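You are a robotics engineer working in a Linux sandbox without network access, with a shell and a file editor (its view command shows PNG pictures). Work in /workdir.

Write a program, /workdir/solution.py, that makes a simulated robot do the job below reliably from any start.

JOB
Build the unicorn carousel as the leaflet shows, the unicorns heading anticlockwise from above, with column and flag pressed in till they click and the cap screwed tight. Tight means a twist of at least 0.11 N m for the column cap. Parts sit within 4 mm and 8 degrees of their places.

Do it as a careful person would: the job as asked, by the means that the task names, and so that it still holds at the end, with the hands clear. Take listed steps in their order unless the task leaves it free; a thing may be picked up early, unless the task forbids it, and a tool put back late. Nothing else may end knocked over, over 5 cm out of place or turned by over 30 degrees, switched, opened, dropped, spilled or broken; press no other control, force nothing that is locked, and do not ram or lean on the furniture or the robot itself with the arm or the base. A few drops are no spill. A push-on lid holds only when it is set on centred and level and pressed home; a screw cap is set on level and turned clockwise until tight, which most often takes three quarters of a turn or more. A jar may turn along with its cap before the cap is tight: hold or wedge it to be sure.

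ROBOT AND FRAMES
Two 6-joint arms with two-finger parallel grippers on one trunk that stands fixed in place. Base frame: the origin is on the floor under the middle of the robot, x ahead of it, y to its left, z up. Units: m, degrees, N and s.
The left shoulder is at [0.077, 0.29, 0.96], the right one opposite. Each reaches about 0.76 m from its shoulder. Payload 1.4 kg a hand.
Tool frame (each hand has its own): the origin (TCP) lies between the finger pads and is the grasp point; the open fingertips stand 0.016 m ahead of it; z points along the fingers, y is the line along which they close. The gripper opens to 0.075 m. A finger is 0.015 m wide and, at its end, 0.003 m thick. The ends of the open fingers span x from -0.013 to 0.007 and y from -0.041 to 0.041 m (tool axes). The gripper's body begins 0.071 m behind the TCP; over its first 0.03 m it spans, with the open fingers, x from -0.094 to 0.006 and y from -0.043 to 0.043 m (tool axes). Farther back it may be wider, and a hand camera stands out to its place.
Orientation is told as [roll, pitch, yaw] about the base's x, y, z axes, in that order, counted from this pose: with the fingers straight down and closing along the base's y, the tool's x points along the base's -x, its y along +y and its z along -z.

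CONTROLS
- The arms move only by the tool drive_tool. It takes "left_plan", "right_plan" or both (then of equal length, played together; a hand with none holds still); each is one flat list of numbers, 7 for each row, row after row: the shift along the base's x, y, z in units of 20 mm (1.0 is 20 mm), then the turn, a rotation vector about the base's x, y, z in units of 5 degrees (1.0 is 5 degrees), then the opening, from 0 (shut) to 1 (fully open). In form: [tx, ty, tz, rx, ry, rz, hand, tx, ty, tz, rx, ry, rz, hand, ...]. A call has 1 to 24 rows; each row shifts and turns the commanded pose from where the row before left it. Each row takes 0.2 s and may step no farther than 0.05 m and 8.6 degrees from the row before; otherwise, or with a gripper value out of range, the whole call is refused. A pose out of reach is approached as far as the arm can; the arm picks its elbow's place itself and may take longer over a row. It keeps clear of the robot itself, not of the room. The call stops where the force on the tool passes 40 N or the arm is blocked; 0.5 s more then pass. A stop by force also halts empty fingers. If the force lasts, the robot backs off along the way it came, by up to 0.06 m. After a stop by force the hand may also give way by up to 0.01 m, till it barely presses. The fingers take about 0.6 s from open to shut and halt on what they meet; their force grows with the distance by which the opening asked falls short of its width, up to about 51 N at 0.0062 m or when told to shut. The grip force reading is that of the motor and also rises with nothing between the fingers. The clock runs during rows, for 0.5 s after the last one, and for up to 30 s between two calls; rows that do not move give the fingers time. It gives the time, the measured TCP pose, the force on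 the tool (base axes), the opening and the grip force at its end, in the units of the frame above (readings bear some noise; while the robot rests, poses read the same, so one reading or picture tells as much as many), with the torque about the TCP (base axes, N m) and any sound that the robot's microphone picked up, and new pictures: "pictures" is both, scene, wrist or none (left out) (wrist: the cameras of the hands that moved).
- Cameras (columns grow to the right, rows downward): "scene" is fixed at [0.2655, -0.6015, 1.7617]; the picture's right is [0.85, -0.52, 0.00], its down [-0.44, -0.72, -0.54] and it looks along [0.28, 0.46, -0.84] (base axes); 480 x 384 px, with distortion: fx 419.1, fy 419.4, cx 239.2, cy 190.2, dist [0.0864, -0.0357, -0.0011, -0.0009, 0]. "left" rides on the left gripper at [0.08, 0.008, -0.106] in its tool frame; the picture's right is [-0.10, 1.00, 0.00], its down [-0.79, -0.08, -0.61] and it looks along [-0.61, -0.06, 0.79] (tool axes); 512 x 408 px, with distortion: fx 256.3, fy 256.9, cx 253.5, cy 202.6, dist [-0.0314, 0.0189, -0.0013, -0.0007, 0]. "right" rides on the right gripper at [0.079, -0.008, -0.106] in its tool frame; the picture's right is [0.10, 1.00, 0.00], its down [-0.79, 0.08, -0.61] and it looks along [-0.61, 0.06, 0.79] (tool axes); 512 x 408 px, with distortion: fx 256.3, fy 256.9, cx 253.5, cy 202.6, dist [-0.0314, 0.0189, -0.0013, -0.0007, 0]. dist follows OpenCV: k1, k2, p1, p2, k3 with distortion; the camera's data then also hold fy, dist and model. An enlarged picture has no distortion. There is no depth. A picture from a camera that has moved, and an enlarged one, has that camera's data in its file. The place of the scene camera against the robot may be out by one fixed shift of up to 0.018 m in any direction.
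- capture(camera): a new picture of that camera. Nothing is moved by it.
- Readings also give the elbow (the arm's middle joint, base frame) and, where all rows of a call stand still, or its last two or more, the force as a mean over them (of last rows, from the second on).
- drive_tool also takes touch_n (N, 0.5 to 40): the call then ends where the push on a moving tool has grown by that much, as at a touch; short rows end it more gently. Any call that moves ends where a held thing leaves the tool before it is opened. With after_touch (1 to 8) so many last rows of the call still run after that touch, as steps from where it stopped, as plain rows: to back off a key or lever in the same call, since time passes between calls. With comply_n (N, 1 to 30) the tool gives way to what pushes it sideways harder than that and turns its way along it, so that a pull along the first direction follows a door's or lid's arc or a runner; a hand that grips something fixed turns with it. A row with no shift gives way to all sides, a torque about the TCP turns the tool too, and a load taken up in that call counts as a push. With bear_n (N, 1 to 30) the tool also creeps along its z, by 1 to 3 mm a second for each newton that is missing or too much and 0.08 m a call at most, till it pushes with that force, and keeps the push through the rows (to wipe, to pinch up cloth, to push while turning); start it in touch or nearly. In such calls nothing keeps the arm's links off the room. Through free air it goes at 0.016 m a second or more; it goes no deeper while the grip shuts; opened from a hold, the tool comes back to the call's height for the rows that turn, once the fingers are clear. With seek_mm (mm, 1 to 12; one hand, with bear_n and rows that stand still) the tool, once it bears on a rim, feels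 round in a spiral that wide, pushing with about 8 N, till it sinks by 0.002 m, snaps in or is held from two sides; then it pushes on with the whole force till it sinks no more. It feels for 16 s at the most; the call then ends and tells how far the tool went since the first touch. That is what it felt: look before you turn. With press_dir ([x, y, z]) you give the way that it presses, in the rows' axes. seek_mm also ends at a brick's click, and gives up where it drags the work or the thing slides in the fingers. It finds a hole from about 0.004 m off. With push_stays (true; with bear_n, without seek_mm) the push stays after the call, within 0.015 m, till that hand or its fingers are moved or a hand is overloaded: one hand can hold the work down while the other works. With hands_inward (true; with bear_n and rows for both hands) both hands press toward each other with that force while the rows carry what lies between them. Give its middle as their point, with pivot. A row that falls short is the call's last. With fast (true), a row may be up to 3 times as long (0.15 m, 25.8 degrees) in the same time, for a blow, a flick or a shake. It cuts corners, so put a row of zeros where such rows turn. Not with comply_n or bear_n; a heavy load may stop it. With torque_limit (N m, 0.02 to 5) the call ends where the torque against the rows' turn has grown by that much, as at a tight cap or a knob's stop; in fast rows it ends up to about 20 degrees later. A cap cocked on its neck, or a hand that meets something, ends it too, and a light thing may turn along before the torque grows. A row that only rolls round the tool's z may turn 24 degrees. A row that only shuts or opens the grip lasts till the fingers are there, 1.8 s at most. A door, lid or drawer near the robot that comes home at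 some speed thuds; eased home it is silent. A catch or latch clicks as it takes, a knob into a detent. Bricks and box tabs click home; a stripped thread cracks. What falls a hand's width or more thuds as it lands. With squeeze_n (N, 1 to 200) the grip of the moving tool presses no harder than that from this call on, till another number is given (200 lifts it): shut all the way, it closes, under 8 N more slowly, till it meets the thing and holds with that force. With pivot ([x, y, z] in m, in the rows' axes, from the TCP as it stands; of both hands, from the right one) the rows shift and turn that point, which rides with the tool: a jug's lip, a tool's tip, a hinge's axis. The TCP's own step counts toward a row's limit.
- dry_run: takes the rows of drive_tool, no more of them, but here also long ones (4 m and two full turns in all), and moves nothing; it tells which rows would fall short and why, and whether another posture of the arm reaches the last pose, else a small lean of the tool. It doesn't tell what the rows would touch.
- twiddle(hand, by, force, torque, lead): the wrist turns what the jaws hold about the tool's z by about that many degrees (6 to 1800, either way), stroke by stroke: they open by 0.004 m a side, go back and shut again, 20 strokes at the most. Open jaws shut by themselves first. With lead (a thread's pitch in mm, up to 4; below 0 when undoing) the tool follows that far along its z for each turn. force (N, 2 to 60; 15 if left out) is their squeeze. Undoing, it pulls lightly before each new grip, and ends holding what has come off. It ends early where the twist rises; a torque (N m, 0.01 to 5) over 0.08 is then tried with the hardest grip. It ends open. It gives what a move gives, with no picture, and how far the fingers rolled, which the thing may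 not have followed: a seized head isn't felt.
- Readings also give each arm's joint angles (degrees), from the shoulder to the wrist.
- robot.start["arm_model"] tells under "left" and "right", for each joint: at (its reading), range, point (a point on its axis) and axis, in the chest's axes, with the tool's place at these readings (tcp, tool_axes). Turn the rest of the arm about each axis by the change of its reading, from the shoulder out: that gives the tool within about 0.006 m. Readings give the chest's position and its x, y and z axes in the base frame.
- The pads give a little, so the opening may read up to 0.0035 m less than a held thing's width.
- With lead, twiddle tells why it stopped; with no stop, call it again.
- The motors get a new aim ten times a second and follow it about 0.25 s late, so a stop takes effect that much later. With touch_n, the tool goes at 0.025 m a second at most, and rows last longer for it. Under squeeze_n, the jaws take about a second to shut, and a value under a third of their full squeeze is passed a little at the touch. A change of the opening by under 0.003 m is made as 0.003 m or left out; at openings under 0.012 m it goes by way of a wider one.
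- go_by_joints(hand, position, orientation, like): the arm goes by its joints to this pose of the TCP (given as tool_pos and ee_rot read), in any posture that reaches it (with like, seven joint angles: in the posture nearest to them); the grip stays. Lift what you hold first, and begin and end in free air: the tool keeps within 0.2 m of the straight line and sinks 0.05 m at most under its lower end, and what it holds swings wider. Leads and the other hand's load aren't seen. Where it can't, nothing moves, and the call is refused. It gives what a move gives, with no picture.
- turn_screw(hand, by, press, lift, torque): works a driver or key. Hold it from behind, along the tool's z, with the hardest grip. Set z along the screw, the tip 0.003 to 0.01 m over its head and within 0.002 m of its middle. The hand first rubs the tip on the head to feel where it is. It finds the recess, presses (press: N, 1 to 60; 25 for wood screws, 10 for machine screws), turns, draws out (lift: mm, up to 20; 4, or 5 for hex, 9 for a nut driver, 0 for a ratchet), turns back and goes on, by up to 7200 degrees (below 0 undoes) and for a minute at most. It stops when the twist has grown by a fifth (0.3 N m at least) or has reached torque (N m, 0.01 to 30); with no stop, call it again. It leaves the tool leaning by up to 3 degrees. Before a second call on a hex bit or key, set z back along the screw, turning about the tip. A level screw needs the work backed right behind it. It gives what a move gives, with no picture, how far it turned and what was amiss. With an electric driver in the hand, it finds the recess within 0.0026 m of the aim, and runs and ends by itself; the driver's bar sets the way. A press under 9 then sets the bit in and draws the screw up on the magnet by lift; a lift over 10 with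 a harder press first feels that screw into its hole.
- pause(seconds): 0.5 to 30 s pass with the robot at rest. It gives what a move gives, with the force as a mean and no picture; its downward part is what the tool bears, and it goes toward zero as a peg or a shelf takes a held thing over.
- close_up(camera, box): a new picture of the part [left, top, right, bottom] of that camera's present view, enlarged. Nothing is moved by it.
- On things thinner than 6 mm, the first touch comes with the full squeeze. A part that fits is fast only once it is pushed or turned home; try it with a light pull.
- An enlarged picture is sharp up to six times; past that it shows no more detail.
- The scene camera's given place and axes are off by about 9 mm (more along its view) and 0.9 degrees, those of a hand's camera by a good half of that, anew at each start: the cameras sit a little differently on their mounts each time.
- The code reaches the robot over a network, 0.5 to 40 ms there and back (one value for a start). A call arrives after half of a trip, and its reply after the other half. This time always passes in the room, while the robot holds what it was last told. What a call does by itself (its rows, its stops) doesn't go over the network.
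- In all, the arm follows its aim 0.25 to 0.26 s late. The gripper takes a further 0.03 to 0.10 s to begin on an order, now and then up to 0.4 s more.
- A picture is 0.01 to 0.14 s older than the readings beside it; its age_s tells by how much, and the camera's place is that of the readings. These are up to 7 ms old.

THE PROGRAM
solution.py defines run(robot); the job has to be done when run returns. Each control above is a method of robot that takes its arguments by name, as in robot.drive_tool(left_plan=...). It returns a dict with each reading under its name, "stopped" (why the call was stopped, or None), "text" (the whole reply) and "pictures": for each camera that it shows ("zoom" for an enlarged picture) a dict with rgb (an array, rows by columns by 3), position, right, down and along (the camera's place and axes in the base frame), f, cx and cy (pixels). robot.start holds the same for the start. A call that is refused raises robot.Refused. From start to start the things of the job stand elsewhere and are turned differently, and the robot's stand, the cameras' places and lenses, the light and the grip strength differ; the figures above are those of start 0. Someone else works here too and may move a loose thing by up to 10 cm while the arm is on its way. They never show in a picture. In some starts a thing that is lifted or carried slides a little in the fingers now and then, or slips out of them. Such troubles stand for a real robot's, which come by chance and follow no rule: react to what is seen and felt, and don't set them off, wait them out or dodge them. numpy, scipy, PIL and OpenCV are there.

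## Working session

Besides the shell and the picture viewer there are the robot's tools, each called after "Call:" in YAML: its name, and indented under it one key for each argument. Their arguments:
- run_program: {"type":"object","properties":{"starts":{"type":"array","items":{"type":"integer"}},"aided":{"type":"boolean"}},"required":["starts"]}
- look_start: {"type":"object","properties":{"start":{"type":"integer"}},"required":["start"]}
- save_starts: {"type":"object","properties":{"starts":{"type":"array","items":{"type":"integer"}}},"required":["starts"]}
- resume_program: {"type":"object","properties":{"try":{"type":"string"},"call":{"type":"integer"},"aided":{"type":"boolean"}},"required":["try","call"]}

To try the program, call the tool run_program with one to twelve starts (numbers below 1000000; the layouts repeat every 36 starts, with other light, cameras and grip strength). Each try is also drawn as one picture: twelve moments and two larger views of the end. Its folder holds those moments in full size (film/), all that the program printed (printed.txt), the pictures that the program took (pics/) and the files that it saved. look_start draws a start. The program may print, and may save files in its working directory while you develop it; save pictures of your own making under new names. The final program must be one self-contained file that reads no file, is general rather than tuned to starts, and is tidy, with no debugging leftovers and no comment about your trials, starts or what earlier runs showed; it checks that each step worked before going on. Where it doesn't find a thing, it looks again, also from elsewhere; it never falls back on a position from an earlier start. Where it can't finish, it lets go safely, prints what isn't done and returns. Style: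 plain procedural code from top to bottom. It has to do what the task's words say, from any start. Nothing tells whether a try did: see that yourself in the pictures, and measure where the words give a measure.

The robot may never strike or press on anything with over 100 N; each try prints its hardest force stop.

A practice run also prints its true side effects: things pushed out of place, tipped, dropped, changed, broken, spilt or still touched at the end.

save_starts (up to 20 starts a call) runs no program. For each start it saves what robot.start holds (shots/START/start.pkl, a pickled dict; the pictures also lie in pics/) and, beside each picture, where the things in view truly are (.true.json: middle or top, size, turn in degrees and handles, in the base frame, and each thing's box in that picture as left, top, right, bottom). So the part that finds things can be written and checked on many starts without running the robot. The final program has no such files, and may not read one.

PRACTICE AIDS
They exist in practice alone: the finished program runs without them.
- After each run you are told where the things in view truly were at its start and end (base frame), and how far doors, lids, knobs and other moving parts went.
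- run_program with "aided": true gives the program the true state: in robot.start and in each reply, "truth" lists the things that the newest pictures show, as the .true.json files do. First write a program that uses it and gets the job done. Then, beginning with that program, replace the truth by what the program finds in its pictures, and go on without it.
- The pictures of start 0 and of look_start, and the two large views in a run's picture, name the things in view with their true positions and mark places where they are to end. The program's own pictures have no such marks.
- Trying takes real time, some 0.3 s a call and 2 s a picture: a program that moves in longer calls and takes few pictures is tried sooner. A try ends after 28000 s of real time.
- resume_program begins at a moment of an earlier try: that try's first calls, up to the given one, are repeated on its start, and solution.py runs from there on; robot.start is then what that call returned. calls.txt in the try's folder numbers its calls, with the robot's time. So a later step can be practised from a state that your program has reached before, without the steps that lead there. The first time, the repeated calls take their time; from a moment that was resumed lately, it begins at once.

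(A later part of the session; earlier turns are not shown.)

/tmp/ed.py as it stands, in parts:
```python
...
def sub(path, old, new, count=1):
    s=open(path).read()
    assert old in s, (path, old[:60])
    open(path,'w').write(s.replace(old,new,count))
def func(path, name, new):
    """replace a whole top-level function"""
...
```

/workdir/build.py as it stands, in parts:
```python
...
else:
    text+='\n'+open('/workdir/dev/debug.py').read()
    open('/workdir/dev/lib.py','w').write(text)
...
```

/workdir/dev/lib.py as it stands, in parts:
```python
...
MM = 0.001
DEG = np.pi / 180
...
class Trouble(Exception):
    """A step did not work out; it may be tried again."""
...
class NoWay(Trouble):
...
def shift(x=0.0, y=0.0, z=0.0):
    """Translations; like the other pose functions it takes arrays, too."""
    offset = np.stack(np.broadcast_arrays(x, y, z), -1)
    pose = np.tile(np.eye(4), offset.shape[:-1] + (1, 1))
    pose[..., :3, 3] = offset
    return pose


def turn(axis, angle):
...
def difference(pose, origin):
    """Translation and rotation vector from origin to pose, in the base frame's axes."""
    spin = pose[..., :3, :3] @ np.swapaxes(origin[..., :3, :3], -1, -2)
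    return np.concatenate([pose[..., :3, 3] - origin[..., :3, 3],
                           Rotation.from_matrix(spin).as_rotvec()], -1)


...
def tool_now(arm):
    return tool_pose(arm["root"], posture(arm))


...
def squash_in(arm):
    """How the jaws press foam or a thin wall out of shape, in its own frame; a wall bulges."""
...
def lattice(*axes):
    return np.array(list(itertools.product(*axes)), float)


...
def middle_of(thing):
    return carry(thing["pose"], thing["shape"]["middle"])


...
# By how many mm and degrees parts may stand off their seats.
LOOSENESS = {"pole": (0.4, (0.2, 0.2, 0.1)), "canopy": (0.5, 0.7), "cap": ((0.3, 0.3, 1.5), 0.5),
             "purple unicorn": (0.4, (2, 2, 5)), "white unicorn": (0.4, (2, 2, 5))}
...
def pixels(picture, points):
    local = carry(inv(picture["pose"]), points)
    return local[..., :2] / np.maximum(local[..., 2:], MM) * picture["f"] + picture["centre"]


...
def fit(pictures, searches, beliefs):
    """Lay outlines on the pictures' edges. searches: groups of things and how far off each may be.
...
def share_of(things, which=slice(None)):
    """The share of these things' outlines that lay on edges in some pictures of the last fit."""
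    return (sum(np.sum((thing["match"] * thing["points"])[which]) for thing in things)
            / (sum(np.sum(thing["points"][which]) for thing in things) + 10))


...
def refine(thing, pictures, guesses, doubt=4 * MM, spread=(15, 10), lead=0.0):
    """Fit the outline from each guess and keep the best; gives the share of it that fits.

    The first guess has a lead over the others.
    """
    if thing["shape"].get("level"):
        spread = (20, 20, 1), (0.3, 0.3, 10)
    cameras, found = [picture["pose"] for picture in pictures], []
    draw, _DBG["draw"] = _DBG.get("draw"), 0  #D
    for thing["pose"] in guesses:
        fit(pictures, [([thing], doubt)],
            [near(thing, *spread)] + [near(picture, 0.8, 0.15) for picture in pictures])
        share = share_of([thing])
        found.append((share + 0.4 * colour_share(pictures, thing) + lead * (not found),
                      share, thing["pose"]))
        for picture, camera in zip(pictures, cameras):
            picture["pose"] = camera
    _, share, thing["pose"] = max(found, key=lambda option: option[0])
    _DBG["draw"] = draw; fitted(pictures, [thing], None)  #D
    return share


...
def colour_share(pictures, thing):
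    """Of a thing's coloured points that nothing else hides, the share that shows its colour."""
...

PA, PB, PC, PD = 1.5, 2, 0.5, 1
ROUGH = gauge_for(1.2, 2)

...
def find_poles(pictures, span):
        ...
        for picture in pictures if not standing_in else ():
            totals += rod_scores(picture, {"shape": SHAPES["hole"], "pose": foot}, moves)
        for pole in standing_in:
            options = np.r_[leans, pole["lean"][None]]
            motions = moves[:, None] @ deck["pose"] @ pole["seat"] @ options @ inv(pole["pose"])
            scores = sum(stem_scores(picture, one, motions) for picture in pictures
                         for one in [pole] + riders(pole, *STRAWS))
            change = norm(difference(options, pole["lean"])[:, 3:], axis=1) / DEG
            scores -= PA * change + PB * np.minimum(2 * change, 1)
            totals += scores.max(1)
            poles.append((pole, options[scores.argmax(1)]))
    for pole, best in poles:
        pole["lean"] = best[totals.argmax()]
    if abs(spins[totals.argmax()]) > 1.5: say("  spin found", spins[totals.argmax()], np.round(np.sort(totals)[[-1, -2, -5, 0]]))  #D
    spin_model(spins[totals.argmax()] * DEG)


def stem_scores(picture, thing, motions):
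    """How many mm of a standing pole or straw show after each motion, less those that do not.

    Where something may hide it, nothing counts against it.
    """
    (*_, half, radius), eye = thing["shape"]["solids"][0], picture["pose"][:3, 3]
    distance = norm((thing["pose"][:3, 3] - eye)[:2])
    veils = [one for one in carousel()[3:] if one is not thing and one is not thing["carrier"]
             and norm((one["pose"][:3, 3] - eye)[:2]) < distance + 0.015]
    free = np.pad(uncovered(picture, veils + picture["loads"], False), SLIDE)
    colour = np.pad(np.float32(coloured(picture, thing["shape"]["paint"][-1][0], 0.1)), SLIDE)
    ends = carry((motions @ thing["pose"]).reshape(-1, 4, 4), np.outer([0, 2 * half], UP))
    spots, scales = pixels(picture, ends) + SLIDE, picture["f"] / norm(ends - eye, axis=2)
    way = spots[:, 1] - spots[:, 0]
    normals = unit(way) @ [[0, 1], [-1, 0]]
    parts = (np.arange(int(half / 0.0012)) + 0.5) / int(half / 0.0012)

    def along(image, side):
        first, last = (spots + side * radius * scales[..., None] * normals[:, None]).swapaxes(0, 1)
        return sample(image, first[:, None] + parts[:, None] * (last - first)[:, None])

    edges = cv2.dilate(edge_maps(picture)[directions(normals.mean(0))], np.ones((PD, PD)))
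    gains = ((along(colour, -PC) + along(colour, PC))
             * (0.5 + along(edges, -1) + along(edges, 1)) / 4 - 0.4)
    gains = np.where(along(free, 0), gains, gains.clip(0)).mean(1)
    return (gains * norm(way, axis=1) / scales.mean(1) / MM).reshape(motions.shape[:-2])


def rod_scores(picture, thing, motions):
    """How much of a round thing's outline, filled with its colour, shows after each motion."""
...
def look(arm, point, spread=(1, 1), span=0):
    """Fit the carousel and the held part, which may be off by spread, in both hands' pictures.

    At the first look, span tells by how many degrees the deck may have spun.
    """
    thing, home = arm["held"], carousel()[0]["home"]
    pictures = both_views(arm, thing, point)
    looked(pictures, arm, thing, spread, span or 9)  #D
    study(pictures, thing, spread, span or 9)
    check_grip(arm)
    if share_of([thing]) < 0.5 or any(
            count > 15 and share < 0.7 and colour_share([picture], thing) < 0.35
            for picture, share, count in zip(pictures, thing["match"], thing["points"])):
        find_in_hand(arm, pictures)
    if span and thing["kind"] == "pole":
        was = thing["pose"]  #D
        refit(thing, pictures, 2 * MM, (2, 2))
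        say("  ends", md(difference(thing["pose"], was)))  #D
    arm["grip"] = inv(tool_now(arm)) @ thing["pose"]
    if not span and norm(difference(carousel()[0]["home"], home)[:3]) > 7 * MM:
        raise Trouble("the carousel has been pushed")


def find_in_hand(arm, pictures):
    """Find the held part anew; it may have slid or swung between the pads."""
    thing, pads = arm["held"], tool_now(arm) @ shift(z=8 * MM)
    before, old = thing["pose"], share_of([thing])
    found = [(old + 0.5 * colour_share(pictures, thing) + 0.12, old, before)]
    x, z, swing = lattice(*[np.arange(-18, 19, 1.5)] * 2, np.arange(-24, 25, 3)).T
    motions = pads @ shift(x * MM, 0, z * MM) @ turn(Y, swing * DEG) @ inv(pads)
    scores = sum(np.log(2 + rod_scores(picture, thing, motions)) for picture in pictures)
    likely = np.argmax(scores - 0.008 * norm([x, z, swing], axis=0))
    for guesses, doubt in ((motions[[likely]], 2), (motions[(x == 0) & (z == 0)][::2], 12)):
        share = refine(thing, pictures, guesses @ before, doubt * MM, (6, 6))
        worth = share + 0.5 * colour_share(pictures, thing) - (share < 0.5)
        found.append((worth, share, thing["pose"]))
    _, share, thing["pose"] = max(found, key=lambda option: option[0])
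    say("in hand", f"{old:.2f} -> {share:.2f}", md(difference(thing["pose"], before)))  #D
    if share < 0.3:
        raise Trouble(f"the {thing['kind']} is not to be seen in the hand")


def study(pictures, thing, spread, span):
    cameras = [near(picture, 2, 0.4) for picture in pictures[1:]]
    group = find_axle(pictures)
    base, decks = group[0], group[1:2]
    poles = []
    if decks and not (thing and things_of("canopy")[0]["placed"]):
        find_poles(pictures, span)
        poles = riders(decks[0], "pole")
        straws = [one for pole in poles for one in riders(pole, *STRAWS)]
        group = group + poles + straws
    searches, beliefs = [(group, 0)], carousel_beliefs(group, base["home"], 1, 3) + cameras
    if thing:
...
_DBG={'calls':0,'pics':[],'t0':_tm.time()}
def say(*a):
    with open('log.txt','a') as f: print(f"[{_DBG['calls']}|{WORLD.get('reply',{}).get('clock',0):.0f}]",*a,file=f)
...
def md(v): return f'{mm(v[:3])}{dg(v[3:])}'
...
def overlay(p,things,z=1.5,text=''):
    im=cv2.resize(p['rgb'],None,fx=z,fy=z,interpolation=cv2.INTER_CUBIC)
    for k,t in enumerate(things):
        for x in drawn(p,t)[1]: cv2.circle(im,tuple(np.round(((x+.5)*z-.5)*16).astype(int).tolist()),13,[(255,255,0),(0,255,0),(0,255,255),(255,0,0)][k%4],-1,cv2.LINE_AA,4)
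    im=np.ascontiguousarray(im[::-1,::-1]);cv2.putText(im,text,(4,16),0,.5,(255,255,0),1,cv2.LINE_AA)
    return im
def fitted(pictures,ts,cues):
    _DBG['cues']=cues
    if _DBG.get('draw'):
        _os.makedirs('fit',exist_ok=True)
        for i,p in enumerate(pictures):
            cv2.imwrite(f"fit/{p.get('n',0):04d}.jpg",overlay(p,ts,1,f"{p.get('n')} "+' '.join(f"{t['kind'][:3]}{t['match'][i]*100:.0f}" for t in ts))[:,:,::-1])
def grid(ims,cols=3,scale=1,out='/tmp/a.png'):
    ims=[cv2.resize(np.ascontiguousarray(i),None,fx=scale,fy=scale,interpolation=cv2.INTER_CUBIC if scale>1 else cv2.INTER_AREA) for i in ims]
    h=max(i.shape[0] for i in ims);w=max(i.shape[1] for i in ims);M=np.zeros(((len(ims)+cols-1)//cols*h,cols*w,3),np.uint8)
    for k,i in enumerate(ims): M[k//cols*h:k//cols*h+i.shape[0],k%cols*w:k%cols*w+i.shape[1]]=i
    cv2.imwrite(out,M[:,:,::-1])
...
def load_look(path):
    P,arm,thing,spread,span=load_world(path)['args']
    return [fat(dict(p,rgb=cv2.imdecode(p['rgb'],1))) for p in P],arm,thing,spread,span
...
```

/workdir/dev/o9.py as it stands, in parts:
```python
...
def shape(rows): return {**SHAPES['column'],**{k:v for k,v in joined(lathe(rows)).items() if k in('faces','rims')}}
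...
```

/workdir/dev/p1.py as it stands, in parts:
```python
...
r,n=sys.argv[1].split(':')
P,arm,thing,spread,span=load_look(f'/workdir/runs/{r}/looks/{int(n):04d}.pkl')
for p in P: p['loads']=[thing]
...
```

```bash
cd /workdir && cat src/50_room.py | sed -n '1,168p'; sed -n '1,185p' src/30_motion.py
```

```text
# ------------------------------------------------------------------------------------ clearance

FAR = 0.04
FINGER = joined(*[balls((front, half, z), (back, half, z), radius) for z, front, back, half, radius
                  in [(13.5, 4.5, -4.5, 1.5, 2.5), (8, 4, -10, 2, 3), (1, 3, -17, 2.5, 4),
                      (-8, 2, -26, 3.5, 5), (-19, 1, -37, 5.5, 6.5), (-31, -1, -49, 8, 9),
                      (-45, -3, -64, 10, 11), (-60, -4, -84, 12, 13)]],
                balls((3, 9, -26), (3, 22, -63), 5.5))["balls"]
PALM = joined(balls((-4, -28, -76), (-4, 28, -76), 11),
              *[balls((-2, y, -76), (-86, y, -76), 9) for y in (-36, 36)],
              *[balls((-14, y, -86), (-76, y, -84), 17) for y in (-28, 0, 28)],
              balls((-44, 0, -110), (-44, 0, -180), 31), balls((-5, 0, -113), (60, 0, -115), 10),
              balls((87, 0, -115), (87, 0, -115), 24))["balls"]
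IN_VIEW = 2 * len(FINGER) + 33
LINK_BALLS = [(3, joined(balls((0, 0, 0), (0, 0, 0), 42), balls((-70, 0, 74), (-50, 0, 74), 38))),
              (2, joined(balls((-60, 0, 60), (-60, 0, 220), 38))),
              (1, joined(balls((0, 0, 135), (0, 0, 264), 48)))]
ARM_SOLIDS = [(6, joined(box((-96, -62, -98), (8, 62, -30)), box((-50, -48, -30), (8, 48, 17)),
                         rod(31, -200, -95, (-44, 0)), box((-20, -8, -122), (70, 8, -106)),
                         rod(24, -135, -95, (87, 0)))),
              (3, joined(box((-100, -35, -38), (38, 35, 108)))),
              (2, joined(box((-95, -36, -40), (30, 36, 80)), rod(36, 60, 245, (-60, 0)))),
              (1, joined(rod(45, -40, 300)))]


def hand_balls(opening):
    """Spheres (x, y, z, radius) that fill the hand; the camera's come last."""
    sides = np.repeat([1, -1, 0], [len(FINGER), len(FINGER), len(PALM)])[:, None] * [0, 0.5, 0, 0]
    return np.r_[FINGER, FINGER * [1, -1, 1, 1], PALM] + np.multiply.outer(opening, sides)


def arm_balls(arm, joints, opening):
    frames = link_frames(arm["root"], joints)
    groups = [(6, hand_balls(opening))] + [(link, shape["balls"]) for link, shape in LINK_BALLS]
    return np.concatenate([moved_balls(frames[..., link, :, :], rows) for link, rows in groups], -2)


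def moved_balls(pose, rows):
    centres = carry(pose, rows[..., :3])
    return np.concatenate([centres, np.broadcast_to(rows[..., 3:], centres.shape[:-1] + (1,))], -1)


def arm_things(arm, joints=None):
    """The arm as obstacles for the other one."""
    frames = link_frames(arm["root"], posture(arm) if joints is None else joints)
    return [{"shape": shape, "pose": frames[link], "berth": 0.02} for link, shape in ARM_SOLIDS]


def gaps(spheres, obstacles, floor=TABLE):
    """The least distance, up to FAR, from each set of spheres to the table and the obstacles."""
    flat = spheres.reshape(-1, 4)
    order = np.argsort(flat[:, 2] - flat[:, 3])
    centres, radii = flat[order, :3], flat[order, 3]
    lows = centres[:, 2] - radii
    least = np.minimum(lows - floor, FAR)
    for thing in obstacles:
        pose, shape, berth = thing["pose"], thing["shape"], thing.get("berth", 0)
        middle, span = middle_of(thing), shape["radius"] + berth + FAR
        count = np.searchsorted(lows, middle[2] + span)
        apart = centres[:count] - middle
        near = np.flatnonzero(np.einsum("ij,ij->i", apart, apart) < (span + radii[:count]) ** 2)
        if not len(near):
            continue
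        local = (centres[near] - pose[:3, 3]) @ pose[:3, :3]
        for solid in shape["solids"]:
            x, y, z = (abs(local - solid[:3]) - solid[3:6]).T
            side = (np.hypot(np.maximum(x, 0), np.maximum(y, 0))
                    + np.minimum(np.maximum(x, y), 0) - solid[6])
            distance = (np.hypot(np.maximum(side, 0), np.maximum(z, 0))
                        + np.minimum(np.maximum(side, z), 0))
            least[near] = np.minimum(least[near], distance - radii[near] - berth)
    result = np.empty(len(flat))
    result[order] = least
    return result.reshape(spheres.shape[:-1]).min(-1)


def own_gap(arm, joints):
    """The distance from the hand's body to the same arm's upper arm."""
    frames = link_frames(arm["root"], joints)
    x, y, z = np.moveaxis(carry(inv(frames[:, 1]) @ frames[:, 6], PALM[:, :3]), -1, 0)
    return (np.sqrt(x * x + y * y + (z - np.clip(z, 0, 0.264)) ** 2) - PALM[:, 3]).min(-1) - 0.05


def room(arm, joints, obstacles=None):
    """The clearance of the arm, and of what it holds, at these postures."""
    if obstacles is None:
        obstacles = all_but(arm["held"]) + arm_things(other(arm))
    spheres = arm_balls(arm, joints, arm["width"])
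    if arm["held"]:
        load = moved_balls(tool_pose(arm["root"], joints) @ arm["grip"],
                           arm["held"]["shape"]["balls"])
        spheres = np.concatenate([spheres, load], -2)
    return np.minimum(gaps(spheres, obstacles), own_gap(arm, joints))


def free_way(arm, start, end):
    """Whether the straight way between two postures is clear; near tight ends less room will do."""
    distance = 0.45 * abs(end - start).max()
    part = np.linspace(0, 1, int(distance / 0.012) + 2)
    rooms = room(arm, start + part[:, None] * (end - start))
    needed = np.minimum(rooms[0] + 0.12 * distance * part, rooms[-1] + 0.12 * distance * (1 - part))
    return bool((rooms > np.minimum(needed - 2 * MM, 0.022)).all())


def escape(arm, joints):
    """Small steps from a posture in a tight spot out into the open, upward if in doubt."""
    path, gap = [joints], room(arm, joints[None])[0]
    for _ in range(25):
        if gap > 0.027:
            break
        tool = tool_pose(arm["root"], path[-1])
        size = np.clip(gap, 5 * MM, 0.015) * np.repeat([1, 2], 3)
        steps = RANDOM.normal(0, 1, (120, 6))
        steps[:60, 3:] = 0
        steps = unit(steps) * size
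        options = solve_joints(arm["root"], np.array([nudged(tool, step) for step in steps]))
        rooms, good = np.full(len(options), -1.0), leeway(options) > min(leeway(path[-1]), 0)
        rooms[good] = room(arm, options[good])
        gains = (rooms - gap + 0.3 * steps[:, 2]) * (rooms > min(gap, 0.012))
        if gains.max() > 0:
            path, gap = path + [options[gains.argmax()]], rooms[gains.argmax()]
    return path


def join_up(arm, start, goal):
    """A clear path between two postures in the open, or None: paths grow from both ends."""
    if free_way(arm, start, goal):
        return [start, goal]
    grown = [[start]], [[goal]]
    for number, spread in enumerate(np.repeat([10, 20, 35, 20, 45, 20, 45], 2) * DEG):
        own, far = grown[number % 2], grown[1 - number % 2]
        tips, aims = [np.array([path[-1] for path in paths]) for paths in (own, far)]
        stops = RANDOM.choice(tips, 120)
        rise = shift(*RANDOM.uniform((-0.08, -0.05, 0), (0.03, 0.05, 0.16), (30, 3)).T)
        stops[:30] = solve_joints(arm["root"], rise @ tool_pose(arm["root"], stops[:30]))
        stops[30:] += (RANDOM.uniform(0, 0.7, (90, 1)) * (RANDOM.choice(aims, 90) - stops[30:])
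                       + RANDOM.normal(0, spread, (90, 6)))
        stops = stops[leeway(stops) > 0]
        stops = stops[room(arm, stops) > 0.028]
        for stop in sorted(stops, key=lambda stop: norm(stop - start) + norm(stop - goal))[:24]:
            path = own[norm(tips - stop, axis=1).argmin()]
            if free_way(arm, path[-1], stop):
                own.append(path + [stop])
                for i in norm(aims - stop, axis=1).argsort()[:2]:
                    if free_way(arm, stop, aims[i]):
                        return (own[-1] + far[i][::-1])[::1 - 2 * (number % 2)]
    return None


def find_way(arm, goal):
    """A clear path to a posture, or None."""
    away, back = escape(arm, posture(arm)), escape(arm, goal)
    between = join_up(arm, away[-1], back[-1])
    if between is None:
        return None
    path = away[:-1] + between + back[::-1][1:]
    for i in range(len(path) - 2, 0, -1):
        if free_way(arm, path[i - 1], path[i + 1]):
            del path[i]
    return path[1:]


def travel(arm, goal):
    for _ in range(3):
        path = find_way(arm, goal)
        if path:
            return follow(arm, path)
    raise NoWay(f"there is no clear way for the {arm['side']} arm")
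# --------------------------------------------------------------------------------------- motion

def take_readings(reply):
    for arm in WORLD["arms"]:
        joints = read_joints(arm, reply)
        arm["slack"] = np.clip(arm["slack"] + (joints - arm["read"]) / arm["play"], -1, 1)
        arm["read"] = joints
        arm["width"] = reply[arm["side"] + "_grip_width"]
        arm["wrench"] = np.r_[reply[arm["side"] + "_force"], reply[arm["side"] + "_moment"]]
        if arm["held"]:
            arm["held"].update(pose=tool_now(arm) @ arm["grip"], squash=squash_in(arm))
    for sound in re.findall(r"\b(snap|pop)\b", reply.get("text", "")):
        WORLD["clicked"] = sound == "snap"
    WORLD["reply"] = reply  #D


def squash_in(arm):
    """How the jaws press foam or a thin wall out of shape, in its own frame; a wall bulges."""
    thing, thin = arm["held"], arm["held"]["kind"] in THIN
    narrow = np.clip((arm["width"] / MM + 0.8 * thin) / HOLDS[thing["kind"]][0], 0.7, 1)
    narrow = narrow if thin or thing["kind"] in UNICORNS else 1
    bulge = narrow ** (-0.28 * thin)
    frame = standing(thing["shape"]["middle"], arm["grip"][1, :3], UP + 0.01)
    return frame @ np.diag([bulge, bulge, narrow, 1]) @ inv(frame)


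def drive(arm, commands, **options):
    """Send joint commands, a row or more for each, and give the wrist time to come to rest."""
    if np.isnan(commands).any():
        raise Trouble(f"a place is out of the {arm['side']} arm's reach")
    joints, commands = [arm["command"]], [*commands, commands[-1], commands[-1]]
    for command in np.clip(commands, LOWEST - RESERVE, HIGHEST + RESERVE):
        step = difference(*tool_pose(arm["stand"], np.array([command, joints[-1]])))
        count = int(max(norm(step[:3]) / 0.04, norm(step[3:]) / (7 * DEG),
                        abs(command - joints[-1]).max() / (9 * DEG))) + 1
        joints.extend(np.linspace(joints[-1], command, count + 1)[1:])
    poses = tool_pose(arm["stand"], np.array(joints))
    steps = difference(poses[1:], poses[:-1]) / np.repeat([0.02, 5 * DEG], 3)
    rows = np.c_[steps, np.full(len(steps), arm["opening"] / JAW)]
    for first in range(0, len(rows), 24):
        plan = rows[first:first + 24]
        reply = WORLD["robot"].drive_tool(**{arm["side"] + "_plan": plan.ravel().tolist()},
                                          **options)
        arm["command"] = joints[first + len(plan)]
        take_readings(reply)
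        trace(arm, plan, reply)  #D
        if reply["stopped"]:
            for one in WORLD["arms"]:
                one["command"] = one["read"].copy()
            raise Stopped(f"the {arm['side']} arm was stopped")
        if "out of reach" in reply["text"]:
            command_anew(arm, reply)
            raise Trouble(f"the {arm['side']} arm fell short")


def command_anew(arm, reply):
    """Make the commanded pose, which is not known after a row that fell short, the measured one."""
    arm["command"] = arm["read"].copy()
    try:
        take_readings(WORLD["robot"].go_by_joints(
            hand=arm["side"], position=reply[arm["side"] + "_tool_pos"],
            orientation=reply[arm["side"] + "_ee_rot"], like=reply[arm["side"] + "_joint angles"]))
    except WORLD["robot"].Refused:
        say("go_by_joints refused")  #D
        pass


def lag_for(arm, way):
    """How far the command has to lead joints that move this way (+1 or -1), or rest (0)."""
    return arm["lag"].mean(0) + way * (arm["lag"][1] - arm["lag"][0]) / 2


def give_for(arm, joints, point, force, torque=(0, 0, 0)):
    """How far the command has to lead the joints to put a force on a point of the tool."""
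    frames = link_frames(arm["root"], joints)
    torques = np.r_[force, torque] @ jacobian(frames, carry(frames[..., 6, :, :], point))
    return torques * (1 / STIFFNESS + arm["sag"])


def load_for(arm, joints):
    weight = WEIGHTS.get(arm["held"]["kind"], 0) if arm["held"] else 0
    return give_for(arm, joints, np.zeros(3), weight * UP) if weight else 0


def command_for(arm, joints, way):
    lead = arm["play"] * way + lag_for(arm, way) + load_for(arm, joints)
    return joints - bent(arm, joints) + lead


def learn_lag(arm, way):
    """Update the lags of the joints that have just come to rest after moving this way."""
    lag = arm["command"] - arm["read"] - load_for(arm, posture(arm))
    error = np.clip(lag - lag_for(arm, way), -DEG, DEG) * abs(way)
    _DBG.setdefault("lags", []).append((arm["side"], arm["read"], way, lag, bool(arm["held"])))  #D
    arm["lag"] += error * np.array([0.35 - 0.15 * way, 0.35 + 0.15 * way])


def ways_along(path):
    """Which way each joint has last moved, at each of a path's postures after the first."""
    anchor, ways = path[0], [np.zeros(6)]
    for joints in path[1:]:
        moving = abs(joints - anchor) > 0.2 * DEG
        ways.append(np.where(moving, np.sign(joints - anchor), ways[-1]))
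        anchor = np.where(moving, joints, anchor)
    return ways[1:]


def follow(arm, path, pace=0.035, learn=True):
    """Move through the postures of a path, gently at both ends; pace is the longest row."""
    path = np.vstack([posture(arm), path])
    if np.isnan(path).any():
        raise Trouble(f"a way is out of the {arm['side']} arm's reach")
    hops = difference(*[tool_pose(arm["root"], ends) for ends in (path[1:], path[:-1])])
    lengths = np.maximum(norm(hops[:, :3], axis=1), 0.3 * abs(np.diff(path, axis=0)).max(1))
    marks = np.r_[0, np.cumsum(lengths + 1e-9)]
    count = int(marks[-1] / pace) + 3
    speed = np.minimum(np.minimum(np.arange(count) + 0.8, np.arange(count)[::-1] + 0.4), 2)
    where = np.cumsum(speed) / speed.sum() * marks[-1]
    rows = np.stack([np.interp(where, marks, column) for column in path.T], 1)
    ways = ways_along([path[0], *rows])
    drive(arm, [command_for(arm, row, way) for row, way in zip(rows, ways)])
    if learn:
        learn_lag(arm, ways[-1] * (ways[-1] * (path[-1] - rows[len(rows) // 2]) > 0.7 * DEG))


def line(arm, start, end):
    """The postures along a straight line between two tool poses."""
    step = difference(end, start)
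    count = int(max(norm(step[:3]) / 0.01, norm(step[3:]) / (4 * DEG))) + 2
    poses = np.array([nudged(start, step * part) for part in np.linspace(0, 1, count)])
    joints = solve_joints(arm["root"], poses)
    if leeway(joints).min() < -3.5 * DEG:
        raise Trouble("a straight move is out of reach")
    return joints


def glide(arm, goal, pace=0.012, learn=True):
    follow(arm, line(arm, tool_now(arm), goal)[1:], pace, learn)


def gauge_for(shifts, turns, slant=(0, 0)):
    """A matrix that measures errors against tolerances in mm and degrees; up may be aslant."""
    tolerances = np.diag(np.r_[np.broadcast_to(shifts, 3) * MM, np.broadcast_to(turns, 3) * DEG])
    tolerances[:2, 2] = tolerances[2, 2] * np.asarray(slant)
    return inv(tolerances)


def settle(arm, goal, point, gauge, tries):
    """Bring a point that rides on the tool precisely to where the goal pose puts it.

    Sticking joints cannot make small steps and stop with some scatter. So as few joints as
    will do are moved, each from a little way off, until the readings pass the gauge.
    """
    for _ in range(tries):
        joints = posture(arm)
        frames = link_frames(arm["root"], joints)
        here = frames[6] @ shift(*point)
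        error = gauge @ difference(goal @ shift(*point), here)
        if abs(error).max() < 1:
            return
        effect = jacobian(frames, here[:3, 3])
        options = []
        for chosen in np.array(list(itertools.product((0, 1), repeat=6))[1:]):
            part = gauge @ effect * chosen
            change = np.linalg.solve(part.T @ part + np.eye(6) / (4 * DEG) ** 2, part.T @ error)
            cost = norm(error - part @ change) ** 2 + norm(part * SCATTER) ** 2
            options.append((cost, change, chosen))
        _, change, chosen = min(options, key=lambda option: option[0])
        short = abs(change) < 0.6 * DEG
        rising = short & (abs(effect[2]) > 0.1)
        way = np.where(rising, -np.sign(effect[2]), np.sign(change)) * chosen
        end = command_for(arm, joints + change, way)
        start = np.where(short, command_for(arm, joints + change - way * 0.7 * DEG, -way),
                         command_for(arm, joints, way))
        start = np.where(chosen, start, end)
        drive(arm, [start] * (1 + short[chosen > 0].any())
              + [start + (end - start) * part for part in (0.45, 0.75, 0.92, 1)])
        if _DBG.get("settle"): say("    e", md(inv(gauge) @ error), "want", dg(change), "miss", dg(posture(arm) - joints - change), "lag", dg(arm["command"] - arm["read"]))  #D
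        arm["slack"] = np.where(chosen, way, arm["slack"])
        learn_lag(arm, way)


def set_jaws(arm, opening, **options):
    arm["opening"] = float(np.clip(opening, 0, JAW))
    drive(arm, [arm["command"]], **options)
```

```bash
cd /workdir && for r in runs/06[4-9]* runs/07*; do awk -v r=${r#runs/} '/ look /{k=$3" "$4; m=$0} /in hand/{ if ($0 !~ /\[0\. 0\. 0\.\]\[0\. 0\. 0\.\]/) {split($1,a,/[[|]/); print r, a[2], k, $4,$5,$6,$7,$8,$9,$10,$11,$12,$13} else n[k]++ } END{}' $r/log.txt; done | cut -c1-110
```

```text
064_start6 414 pole [0.59 0.49 -> 0.62 [-5. -2.1 2.5][-1.29 0.3 0.01]  
064_start6 636 short straw 0.30 -> 0.59 [ 1.2 -2.2 -0.4][-8.8 -0.81 -0.05] 
064_start6 745 purple unicorn 0.39 -> 0.49 [-0.9 0.3 0.5][-1.82 2.56 -1.63]  
064_start6 749 purple unicorn 0.42 -> 0.51 [-1.2 -0.3 0.5][-2.27 2.07 -2.06]  
064_start6 753 purple unicorn 0.41 -> 0.50 [-0.4 0.6 -0.2][ 0.13 1.15 -0.74] 
064_start6 756 purple unicorn 0.41 -> 0.51 [-1.2 0.1 0.6][-1.68 2.66 -1.61]  
064_start6 759 purple unicorn 0.40 -> 0.50 [-0.6 -0.2 0.4][-1.87 1.86 -0.93]  
064_start6 762 purple unicorn 0.49 -> 0.56 [ 0.1 0.3 -0.3][-0.07 -0.01 -0.71] 
064_start6 766 purple unicorn 0.40 -> 0.48 [-0.7 0.4 0.1][ 0.29 1.5 -1.01] 
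064_start6 769 purple unicorn 0.46 -> 0.55 [-0.8 0.2 0.5][-1.5 2.39 -1.24]  
064_start6 772 purple unicorn 0.41 -> 0.52 [-0. 0. 0.2][-0.81 0.93 -0.16]  
064_start6 775 purple unicorn 0.49 -> 0.57 [-0.1 -0.1 0.3][-2.15 0.64 -1.07]  
064_start6 779 purple unicorn 0.45 -> 0.52 [-1.3 -0.2 0.6][-2.16 3.13 -1.47]  
064_start6 782 purple unicorn 0.41 -> 0.50 [-0.3 0.3 0.3][-0.36 1.36 -0.8 ] 
064_start6 785 purple unicorn 0.40 -> 0.50 [-0.4 -0. 0.7][-2.72 2.04 -0.8 ] 
064_start6 788 purple unicorn 0.44 -> 0.50 [-0.3 0.3 0. ][-1.76 1.66 -0.93] 
064_start6 794 purple unicorn 0.44 -> 0.51 [ 0.1 0.7 -0.2][-0.1 0.66 -0.55] 
064_start6 800 purple unicorn 0.39 -> 0.51 [ 0. 0.9 -0.3][ 0.13 0.84 -0.57]
064_start6 805 purple unicorn 0.37 -> 0.50 [0. 0.9 0.3][-0.26 1.09 -0.57]  
064_start6 808 purple unicorn 0.42 -> 0.50 [-0.3 0.1 0.1][-1.64 1.5 -1. ] 
064_start6 811 purple unicorn 0.44 -> 0.47 [ 0.2 -0.8 0.5][-3.5 0.86 -0.19] 
064_start6 814 purple unicorn 0.44 -> 0.50 [ 0.3 0.5 -0.2][-0.14 0.28 -0.38] 
064_start6 817 purple unicorn 0.43 -> 0.46 [ 0.6 0.1 -0.2][-0.51 -0.35 0.36] 
064_start6 824 purple unicorn 0.43 -> 0.53 [ 3.1 -0.4 -0.3][-1.23 -2.11 0.39] 
064_start6 831 purple unicorn 0.42 -> 0.49 [-0.2 -0.2 0.5][-2.47 1.53 -0.57]  
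064_start6 837 purple unicorn 0.41 -> 0.53 [0.2 0.2 0.1][-1.01 0.48 -0.01]  
064_start6 840 purple unicorn 0.37 -> 0.53 [-0.8 0.3 0.3][-1.65 2.16 -1.54]  
064_start6 843 purple unicorn 0.38 -> 0.46 [ 0.7 0.1 -0.5][ 0.56 -0.42 0.3
064_start6 846 purple unicorn 0.41 -> 0.50 [ 0.5 0.8 -0.6][ 1.91 -0.47 0.
064_start6 850 purple unicorn 0.42 -> 0.51 [ 0.4 0.9 -0.5][ 1.84 -0.48 0.24]
064_start6 853 purple unicorn 0.45 -> 0.50 [0. 0.6 0.1][0.77 0.11 0.16]  
064_start6 856 purple unicorn 0.45 -> 0.50 [-0.3 -0.4 0.5][-2.61 1.55 -0.58]  
064_start6 859 purple unicorn 0.46 -> 0.51 [-0. -0.7 0.3][-3.09 1.21 -0.21]  
064_start6 862 purple unicorn 0.43 -> 0.50 [-0. 0.4 0.2][ 0.03 0.61 -0.24] 
064_start6 992 purple unicorn 0.47 -> 0.51 [-0.1 0.7 -0. ][ 0.26 1.11 -0.46]
064_start6 1002 purple unicorn 0.50 -> 0.51 [ 0.3 0.5 -0.1][ 0.17 -0.19 -0.03]
064_start6 1016 purple unicorn 0.49 -> 0.53 [ 0.2 0.2 -0. ][ 0.37 -0.16
064_start6 1028 purple unicorn 0.50 -> 0.54 [ 0.3 0.3 -0. ][ 0.49 0.
064_start6 1041 purple unicorn 0.50 -> 0.54 [ 0.4 0.6 -0.1][ 0.47 -0.28 -0.26]
064_start6 1057 purple unicorn 0.50 -> 0.52 [0.5 0.5 0. ][ 0.4 -0.33 0.15]
064_start6 1077 purple unicorn 0.49 -> 0.51 [1.1 1.2 0.2][ 0.93 -0.9 0.16] 
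064_start6 1101 purple unicorn 0.49 -> 0.45 [ 0.3 0.2 -0.1][ 0.1 -0.49 -0.22]
064_start6 1104 purple unicorn 0.48 -> 0.52 [0.9 0.7 0. ][ 0.46 -0.66 0.26]
064_start9 769 white unicorn 0.50 -> 0.59 [-12.7 0.5 9.6][ 3.5 25.24 -2.13] 
064_start9 779 white unicorn 0.49 -> 0.56 [-0.6 -0.2 -1.1][-1.61 4.83 0. ] 
064_start9 816 white unicorn 0.49 -> 0.55 [ 0.2 0.4 -0.8][ 0.79 -0.57 -0.49]
064_start9 1231 white unicorn 0.48 -> 0.61 [ 2.6 1.5 -3.2][1. 1.43 0.25] 
065_start4 824 purple unicorn 0.50 -> 0.67 [ 5.3 5.3 -1.2][ 3.71 -1.83 -0.03]
065_start7 352 column [0.19 0.18 -> 0.35 [ 7.2 18.8 9.9][25.12 -4.64 0.96] 
065_start7 605 pole [0.77 0.48 -> 0.84 [-4.2 -0.3 -6.1][ 1.11 -7.81 -0.08] 
065_start7 907 purple unicorn 0.45 -> 0.68 [ 1.8 -0.5 -1.1][2.48 4.39 0.37] 
065_start7 1152 purple unicorn 0.49 -> 0.57 [-2.5 2.1 -1.1][2.25 3.54 0.4 ] 
065_start7 1155 purple unicorn 0.45 -> 0.58 [-1.1 1.4 -0.1][1.14 1.69 0.3 ] 
065_start7 1167 purple unicorn 0.49 -> 0.56 [-0.4 0.7 -1.2][-0.68 0.06 0.19]  
065_start7 1177 purple unicorn 0.46 -> 0.56 [-0.8 0.9 -0.4][0.36 0.91 0.17]  
065_start7 1503 canopy [0.32 0.32 -> 0.67 [ 0.7 -0.2 -2.3][ 0.46 -0.56 4.16]
065_start8 1268 white unicorn 0.48 -> 0.72 [ 5.6 -5.3 -0.1][-2.7 -3.81 -1.37] 
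067_start10 244 column [0.49 0.46 -> 0.62 [ -0.3 -1. -13.9][-0.36 0.48 4.26] 
067_start10 259 column [0.57 0.47 -> 0.71 [-1.2 -3.1 0.8][-3.46 2.06 0.23]  
067_start12 423 column [0.46 0.45 -> 0.62 [-0.3 1.9 1.7][ 1.96 -0.52 15.25] 
067_start12 944 pole [0.72 0.46 -> 0.79 [12.9 5.4 -9. ][ 7.16 -20.06 1.19]
067_start12 988 pole [0.82 0.48 -> 0.87 [-16.4 -6.5 -8.7][-5.22 12.15 -5.53]  
067_start12 996 pole [0.78 0.48 -> 0.90 [-28.1 -10.5 -4.8][-7.29 16.37 -6.24]  
067_start12 1000 pole [0.74 0.42 -> 0.91 [-25.8 -10.8 -9. ][-6.12 13.05 -4.95] 
067_start13 644 white unicorn 0.39 -> 0.53 [4.8 0.1 4. ][ 1.6 -8. -0.64]
067_start13 653 white unicorn 0.36 -> 0.54 [7.9 2. 6.9][ 3.75 -12.39 -0.35] 
067_start13 659 white unicorn 0.43 -> 0.53 [3. 1.3 6.5][-0.7 4.82 0.27]  
067_start13 667 white unicorn 0.46 -> 0.69 [ 4.2 12.9 -0.3][ 8.77 -14.85 1.91]
067_start13 672 white unicorn 0.14 -> 0.63 [ 0.2 -10.7 6.7][-4.92 3.61 -1.1 ]
067_start13 687 white unicorn 0.58 -> 0.64 [ 5.6 7.5 -6.5][-2.02 6.75 2.5 ]
067_start13 690 white unicorn 0.41 -> 0.64 [-2.6 -2.1 11.8][ 2.28 -7.64 -2.59] 
067_start15 345 column [0.46 0.52 -> 0.66 [0.5 0.3 0.1][ 0.02 -0.35 2.7 ]
068_start12 259 column [0.62 0.56 -> 0.70 [2. 3.1 4.4][-0.36 -0.65 3.79]  
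068_start12 276 column [0.41 0.37 -> 0.76 [-1. -3. -0.8][-2.9 3.98 4.82]  
068_start12 280 column [0.81 0.52 -> 0.77 [-0.7 -3. 2.1][-3.47 1.74 3.84]  
068_start13 317 column [0.69 0.70 -> 0.83 [ 2.5 0.4 -0.8][-0.04 -1.01 -9.21] 
068_start13 323 column [0.64 0.67 -> 0.83 [ 1.8 0.3 -1. ][-0.2 -0.19 -7.43]
068_start13 335 column [0.65 0.63 -> 0.83 [ 1.8 0.7 -0.8][-0.15 -0.11 -5.83] 
068_start16 822 canopy [0.4 0.36 -> 0.75 [-2.2 3.4 1.3][ 3.17 5.09 -6.03] 
068_start17 563 pole [0.88 0.68 -> 0.83 [ 0.1 6.2 -1.1][ 3.46 -0.32 -0.
069_start11 294 column [0.43 0.52 -> 0.65 [-1.4 1.6 -0.7][0.66 0.27 5.76]  
069_start11 297 column [0.35 0.44 -> 0.57 [-1.4 0.1 -0.9][0.19 0.48 4.77]  
069_start11 619 white unicorn 0.53 -> 0.67 [ 0.2 0.2 -1.3][-0.7 0.68 -0.89] 
069_start11 693 white unicorn 0.49 -> 0.64 [ 0.7 -0.4 -4. ][-4.62 -1.31 0.09]
069_start11 805 white unicorn 0.49 -> 0.59 [ 0.5 0.6 -0.6][ 1.56 0.27 -0.17]
069_start11 809 white unicorn 0.49 -> 0.58 [ 0.2 0.7 -0.5][ 1.38 0.49 -0.15]
069_start18 714 purple unicorn 0.45 -> 0.57 [ 1.9 -0.5 -1.6][ 0.12 -0.52 0.63]
069_start18 736 purple unicorn 0.45 -> 0.55 [ 1.8 -0.8 -1.7][-0.6 -0.67 -0.4 ]
069_start19 333 column [0.42 0.42 -> 0.61 [-1.6 -6. -4.7][-3.59 0.29 1.66]  
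069_start19 348 column [0.5 0.52 -> 0.68 [-0.9 2.5 -6. ][-0.83 0.45 0.2 ]
069_start19 361 column [0.51 0.50 -> 0.61 [-0.6 -0. 10.6][-0.19 0.21 -1.22]  
069_start19 369 column [0.61 0.58 -> 0.75 [ 0.3 2.2 -1.9][-0.03 -0.29 -1.62] 
069_start19 399 column [0.42 0.46 -> 0.66 [-0.4 1.1 1.3][ 0.08 0.4 -1.91] 
069_start4 355 column [0.51 0.54 -> 0.70 [-0.9 -3.4 0.1][-2.07 0.62 9.37]  
069_start4 945 white unicorn 0.57 -> 0.74 [ 0.9 -0.2 -0.2][ 5.95 -4.95 -3.17]
071_start38 709 white unicorn 0.66 -> 0.72 [-2.3 -0.3 5.9][ 0.06 3.37 -0.79] 
071_start38 715 white unicorn 0.45 -> 0.66 [-2.1 0.2 0.4][-0.67 -1.88 0.02]  
071_start38 722 white unicorn 0.47 -> 0.64 [-7.8 1.9 0.2][13.22 24.04 -1.15]  
071_start38 729 white unicorn 0.53 -> 0.77 [ 5. -1.2 -6.8][ -7.11 -13.39 2.35]
071_start38 751 white unicorn 0.69 -> 0.73 [-1.5 1. 4.4][ 0.4 0.44 -0.24] 
071_start38 756 white unicorn 0.58 -> 0.74 [-1.8 0.6 3.5][ 0.3 0.1 -0.89] 
071_start38 762 white unicorn 0.58 -> 0.72 [-0.2 0.3 -3.4][ 0.22 -2.19 -0.05] 
071_start47 654 short straw 0.32 -> 0.55 [-1.5 0.7 1. ][-3.58 3.95 0. ]
071_start47 814 white unicorn 0.61 -> 0.72 [ 0.1 0.2 -1.6][-1.68 1.51 -0.58] 
071_start50 228 deck [0.41 0.36 -> 0.84 [-1.1 -0.4 -1.1][-1.66 3.93 -0.58]  
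071_start51 790 purple unicorn 0.45 -> 0.68 [2.3 4.3 3.9][ 6.23 -3.45 -0.11] 
```

```bash
cd /workdir && python3 - <<'E'
import sys;sys.path.insert(0,'/workdir/dev')
from ed import *
p='/workdir/src/80_handling.py'
sub(p,"PA, PB, PC, PD = 1.5, 2, 0.5, 1\n","")
sub(p,"scores -= PA * change + PB * np.minimum(2 * change, 1)","scores -= 1.5 * change + 8 * np.minimum(2 * change, 1)")
sub(p,"np.ones((PD, PD))","np.ones((3, 3))")
sub(p,"along(colour, -PC) + along(colour, PC)","along(colour, -0.35) + along(colour, 0.35)")
sub('/workdir/src/45_parts.py','"pole": (0.4, (0.2, 0.2, 0.1))','"pole": (0.4, (0.3, 0.3, 0.1))')
func(p,'find_in_hand','''def find_in_hand(arm, pictures):
    """Find the held part anew; it may have slid or swung between the pads.

    The farther off a new place is, the better it has to fit. White tells nothing in the shade.
    """
    thing, pads = arm["held"], tool_now(arm) @ shift(z=8 * MM)
    before, count = thing["pose"], sum(thing["points"]) + 10
    tint = 0.5 * (thing["shape"]["paint"][-1][0] != "white")

    def rated():
        jump = difference(*[pose @ shift(*thing["shape"]["middle"])
                            for pose in (thing["pose"], before)])
        doubt = min(0.02 * norm(jump[:3]) / MM + 0.005 * norm(jump[3:5]) / DEG, 0.15)
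        worth = np.sum((thing["match"] - 0.35) * thing["points"]) / count - doubt
        return worth + tint * colour_share(pictures, thing), share_of([thing]), thing["pose"]

    found = [rated()]
    x, z, swing = lattice(*[np.arange(-18, 19, 1.5)] * 2, np.arange(-24, 25, 3)).T
    motions = pads @ shift(x * MM, 0, z * MM) @ turn(Y, swing * DEG) @ inv(pads)
    scores = sum(np.log(2 + rod_scores(picture, thing, motions)) for picture in pictures)
    likely = np.argmax(scores - 0.008 * norm([x, z, swing], axis=0))
    for guesses, doubt in ((motions[[likely]], 2), (motions[(x == 0) & (z == 0)][::2], 12),
                           (np.eye(4)[None], 3)):
        if refine(thing, pictures, guesses @ before, doubt * MM, (6, 6)) > 0.5:
            found.append(rated())
    _, share, thing["pose"] = max(found, key=lambda option: option[0])
    say("in hand", *[f"{one[0]:.2f}/{one[1]:.2f}" for one in found], md(difference(thing["pose"], before)))  #D
    if share < 0.3:
        raise Trouble(f"the {thing['kind']} is not to be seen in the hand")
''')
q='/workdir/src/70_search.py'
sub(q,'''        found.append((share + 0.4 * colour_share(pictures, thing) + lead * (not found),
                      share, thing["pose"]))
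''','''        found.append((share + 0.4 * colour_share(pictures, thing) + lead * (not found),
                      thing["pose"], thing["match"], thing["points"]))
''')
sub(q,'''    _, share, thing["pose"] = max(found, key=lambda option: option[0])
    _DBG["draw"] = draw; fitted(pictures, [thing], None)  #D
    return share
''','''    _, thing["pose"], thing["match"], thing["points"] = max(found, key=lambda option: option[0])
    _DBG["draw"] = draw; fitted(pictures, [thing], None)  #D
    return share_of([thing])
''')
E
./build.py lib; cat > dev/h1.py <<'E'
import sys,os
from lib import *
from lib import _DBG
import lib
_DBG['draw']=0;_DBG['looks']=0
ims=[]
for a in sys.argv[2:]:
    r,ns=a.split(':')
    for n in ns.split(','):
        P,arm,thing,spread,span=load_look(f'/workdir/runs/{r}/looks/{int(n):04d}.pkl')
        for p in P: p['loads']=[thing]
        lib.say=lambda *a:None
        thing['squash']=squash_in(arm)
        try:
            study(P,thing,spread,span);before=thing['pose']
            lib.say=lambda *a:print(r,n,thing['kind'],*a) if a[0]=='in hand' else None
            find_in_hand(arm,P)
        except Trouble as e: print(r,n,e);continue
        for p in P:
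            c=pixels(p,middle_of(thing));s=p['f']/norm(middle_of(thing)-p['pose'][:3,3])*1.5*max(.035,thing['shape']['radius']);z=150/s
            H,W=p['rgb'].shape[:2]
            im=overlay(p,[thing],z)
            im=cv2.getRectSubPix(im,(300,280),(float((W-c[0])*z),float((H-c[1])*z)))
            cv2.putText(im,f'{r[1:3]}_{r[9:]} {n}',(4,16),0,.5,(255,255,0),1)
            ims.append(im)
grid(ims,6,float(sys.argv[1]))
E
./py h1.py 1 064_start9:769 067_start13:644,653 071_start38:702,709 065_start4:824 065_start7:605,907,1503 065_start8:1268 067_start10:244 067_start12:944,988 068_start12:276 071_start50:228 071_start51:790 069_start19:333 071_start47:654
```

```text
064_start9 769 white unicorn in hand 0.31/0.64 0.04/0.58 0.32/0.65 0.32/0.65 [ 0.4  0.2 -0.3][ 0.36 -0.71 -0.16]
067_start13 644 white unicorn in hand -0.00/0.32 0.15/0.52 [ 2.8 -1.   1.7][ 1.31 -3.23 -4.13]
067_start13 653 white unicorn in hand 0.04/0.37 [0. 0. 0.][0. 0. 0.]
071_start38 702 white unicorn in hand 0.37/0.70 0.34/0.71 0.34/0.71 [0. 0. 0.][0. 0. 0.]
071_start38 709 white unicorn in hand 0.31/0.64 0.07/0.58 0.29/0.73 0.30/0.64 [0. 0. 0.][0. 0. 0.]
065_start4 824 purple unicorn in hand 0.57/0.48 0.69/0.68 0.66/0.57 [ 5.7  5.2 -1.1][ 4.09 -2.32 -0.71]
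065_start7 605 pole in hand 0.34/0.49 0.65/0.80 0.64/0.82 0.39/0.55 [-5.3 -0.4  1.3][ 1.06 -7.73  0.08]
065_start7 907 purple unicorn in hand 0.76/0.62 0.40/0.59 0.79/0.72 0.79/0.71 [ 0.2 -0.3 -0.6][0.01 2.93 0.37]
065_start7 1503 canopy in hand 0.14/0.32 0.21/0.57 0.37/0.61 0.42/0.64 [ 0.5  0.7 -1.9][ 1.04 -0.9   6.14]
065_start8 1268 white unicorn in hand 0.20/0.53 0.33/0.75 [ 5.8 -6.8  0.9][-3.77 -7.53 -5.01]
067_start10 244 column in hand 0.28/0.46 0.39/0.63 0.35/0.61 0.33/0.53 [ -0.3  -1.  -13.9][-0.37  0.44  4.22]
067_start12 944 pole in hand 0.37/0.50 0.78/0.78 0.74/0.79 0.40/0.52 [12.6  5.2 -5.9][  8.08 -21.12  -0.07]
067_start12 988 pole in hand 0.43/0.50 0.84/0.87 0.77/0.85 [-16.4  -6.5  -7.9][-5.26 12.2  -5.71]
068_start12 276 column in hand 0.22/0.36 0.43/0.63 0.52/0.76 [-1. -3. -1.][-2.75  3.96  5.85]
071_start50 228 deck in hand 0.41/0.36 0.89/0.85 0.87/0.84 [-1.3 -0.7 -1.1][-1.26  4.73 10.06]
071_start51 790 purple unicorn in hand 0.43/0.46 0.52/0.69 [2.5 4.7 4. ][ 6.53 -3.56 -0.11]
069_start19 333 column in hand 0.30/0.42 0.33/0.60 0.38/0.62 0.43/0.57 [ 0.1 -0.4 -0.3][-1.1  -0.11  0.99]
071_start47 654 short straw in hand 0.54/0.48 [0. 0. 0.][0. 0. 0.]
```

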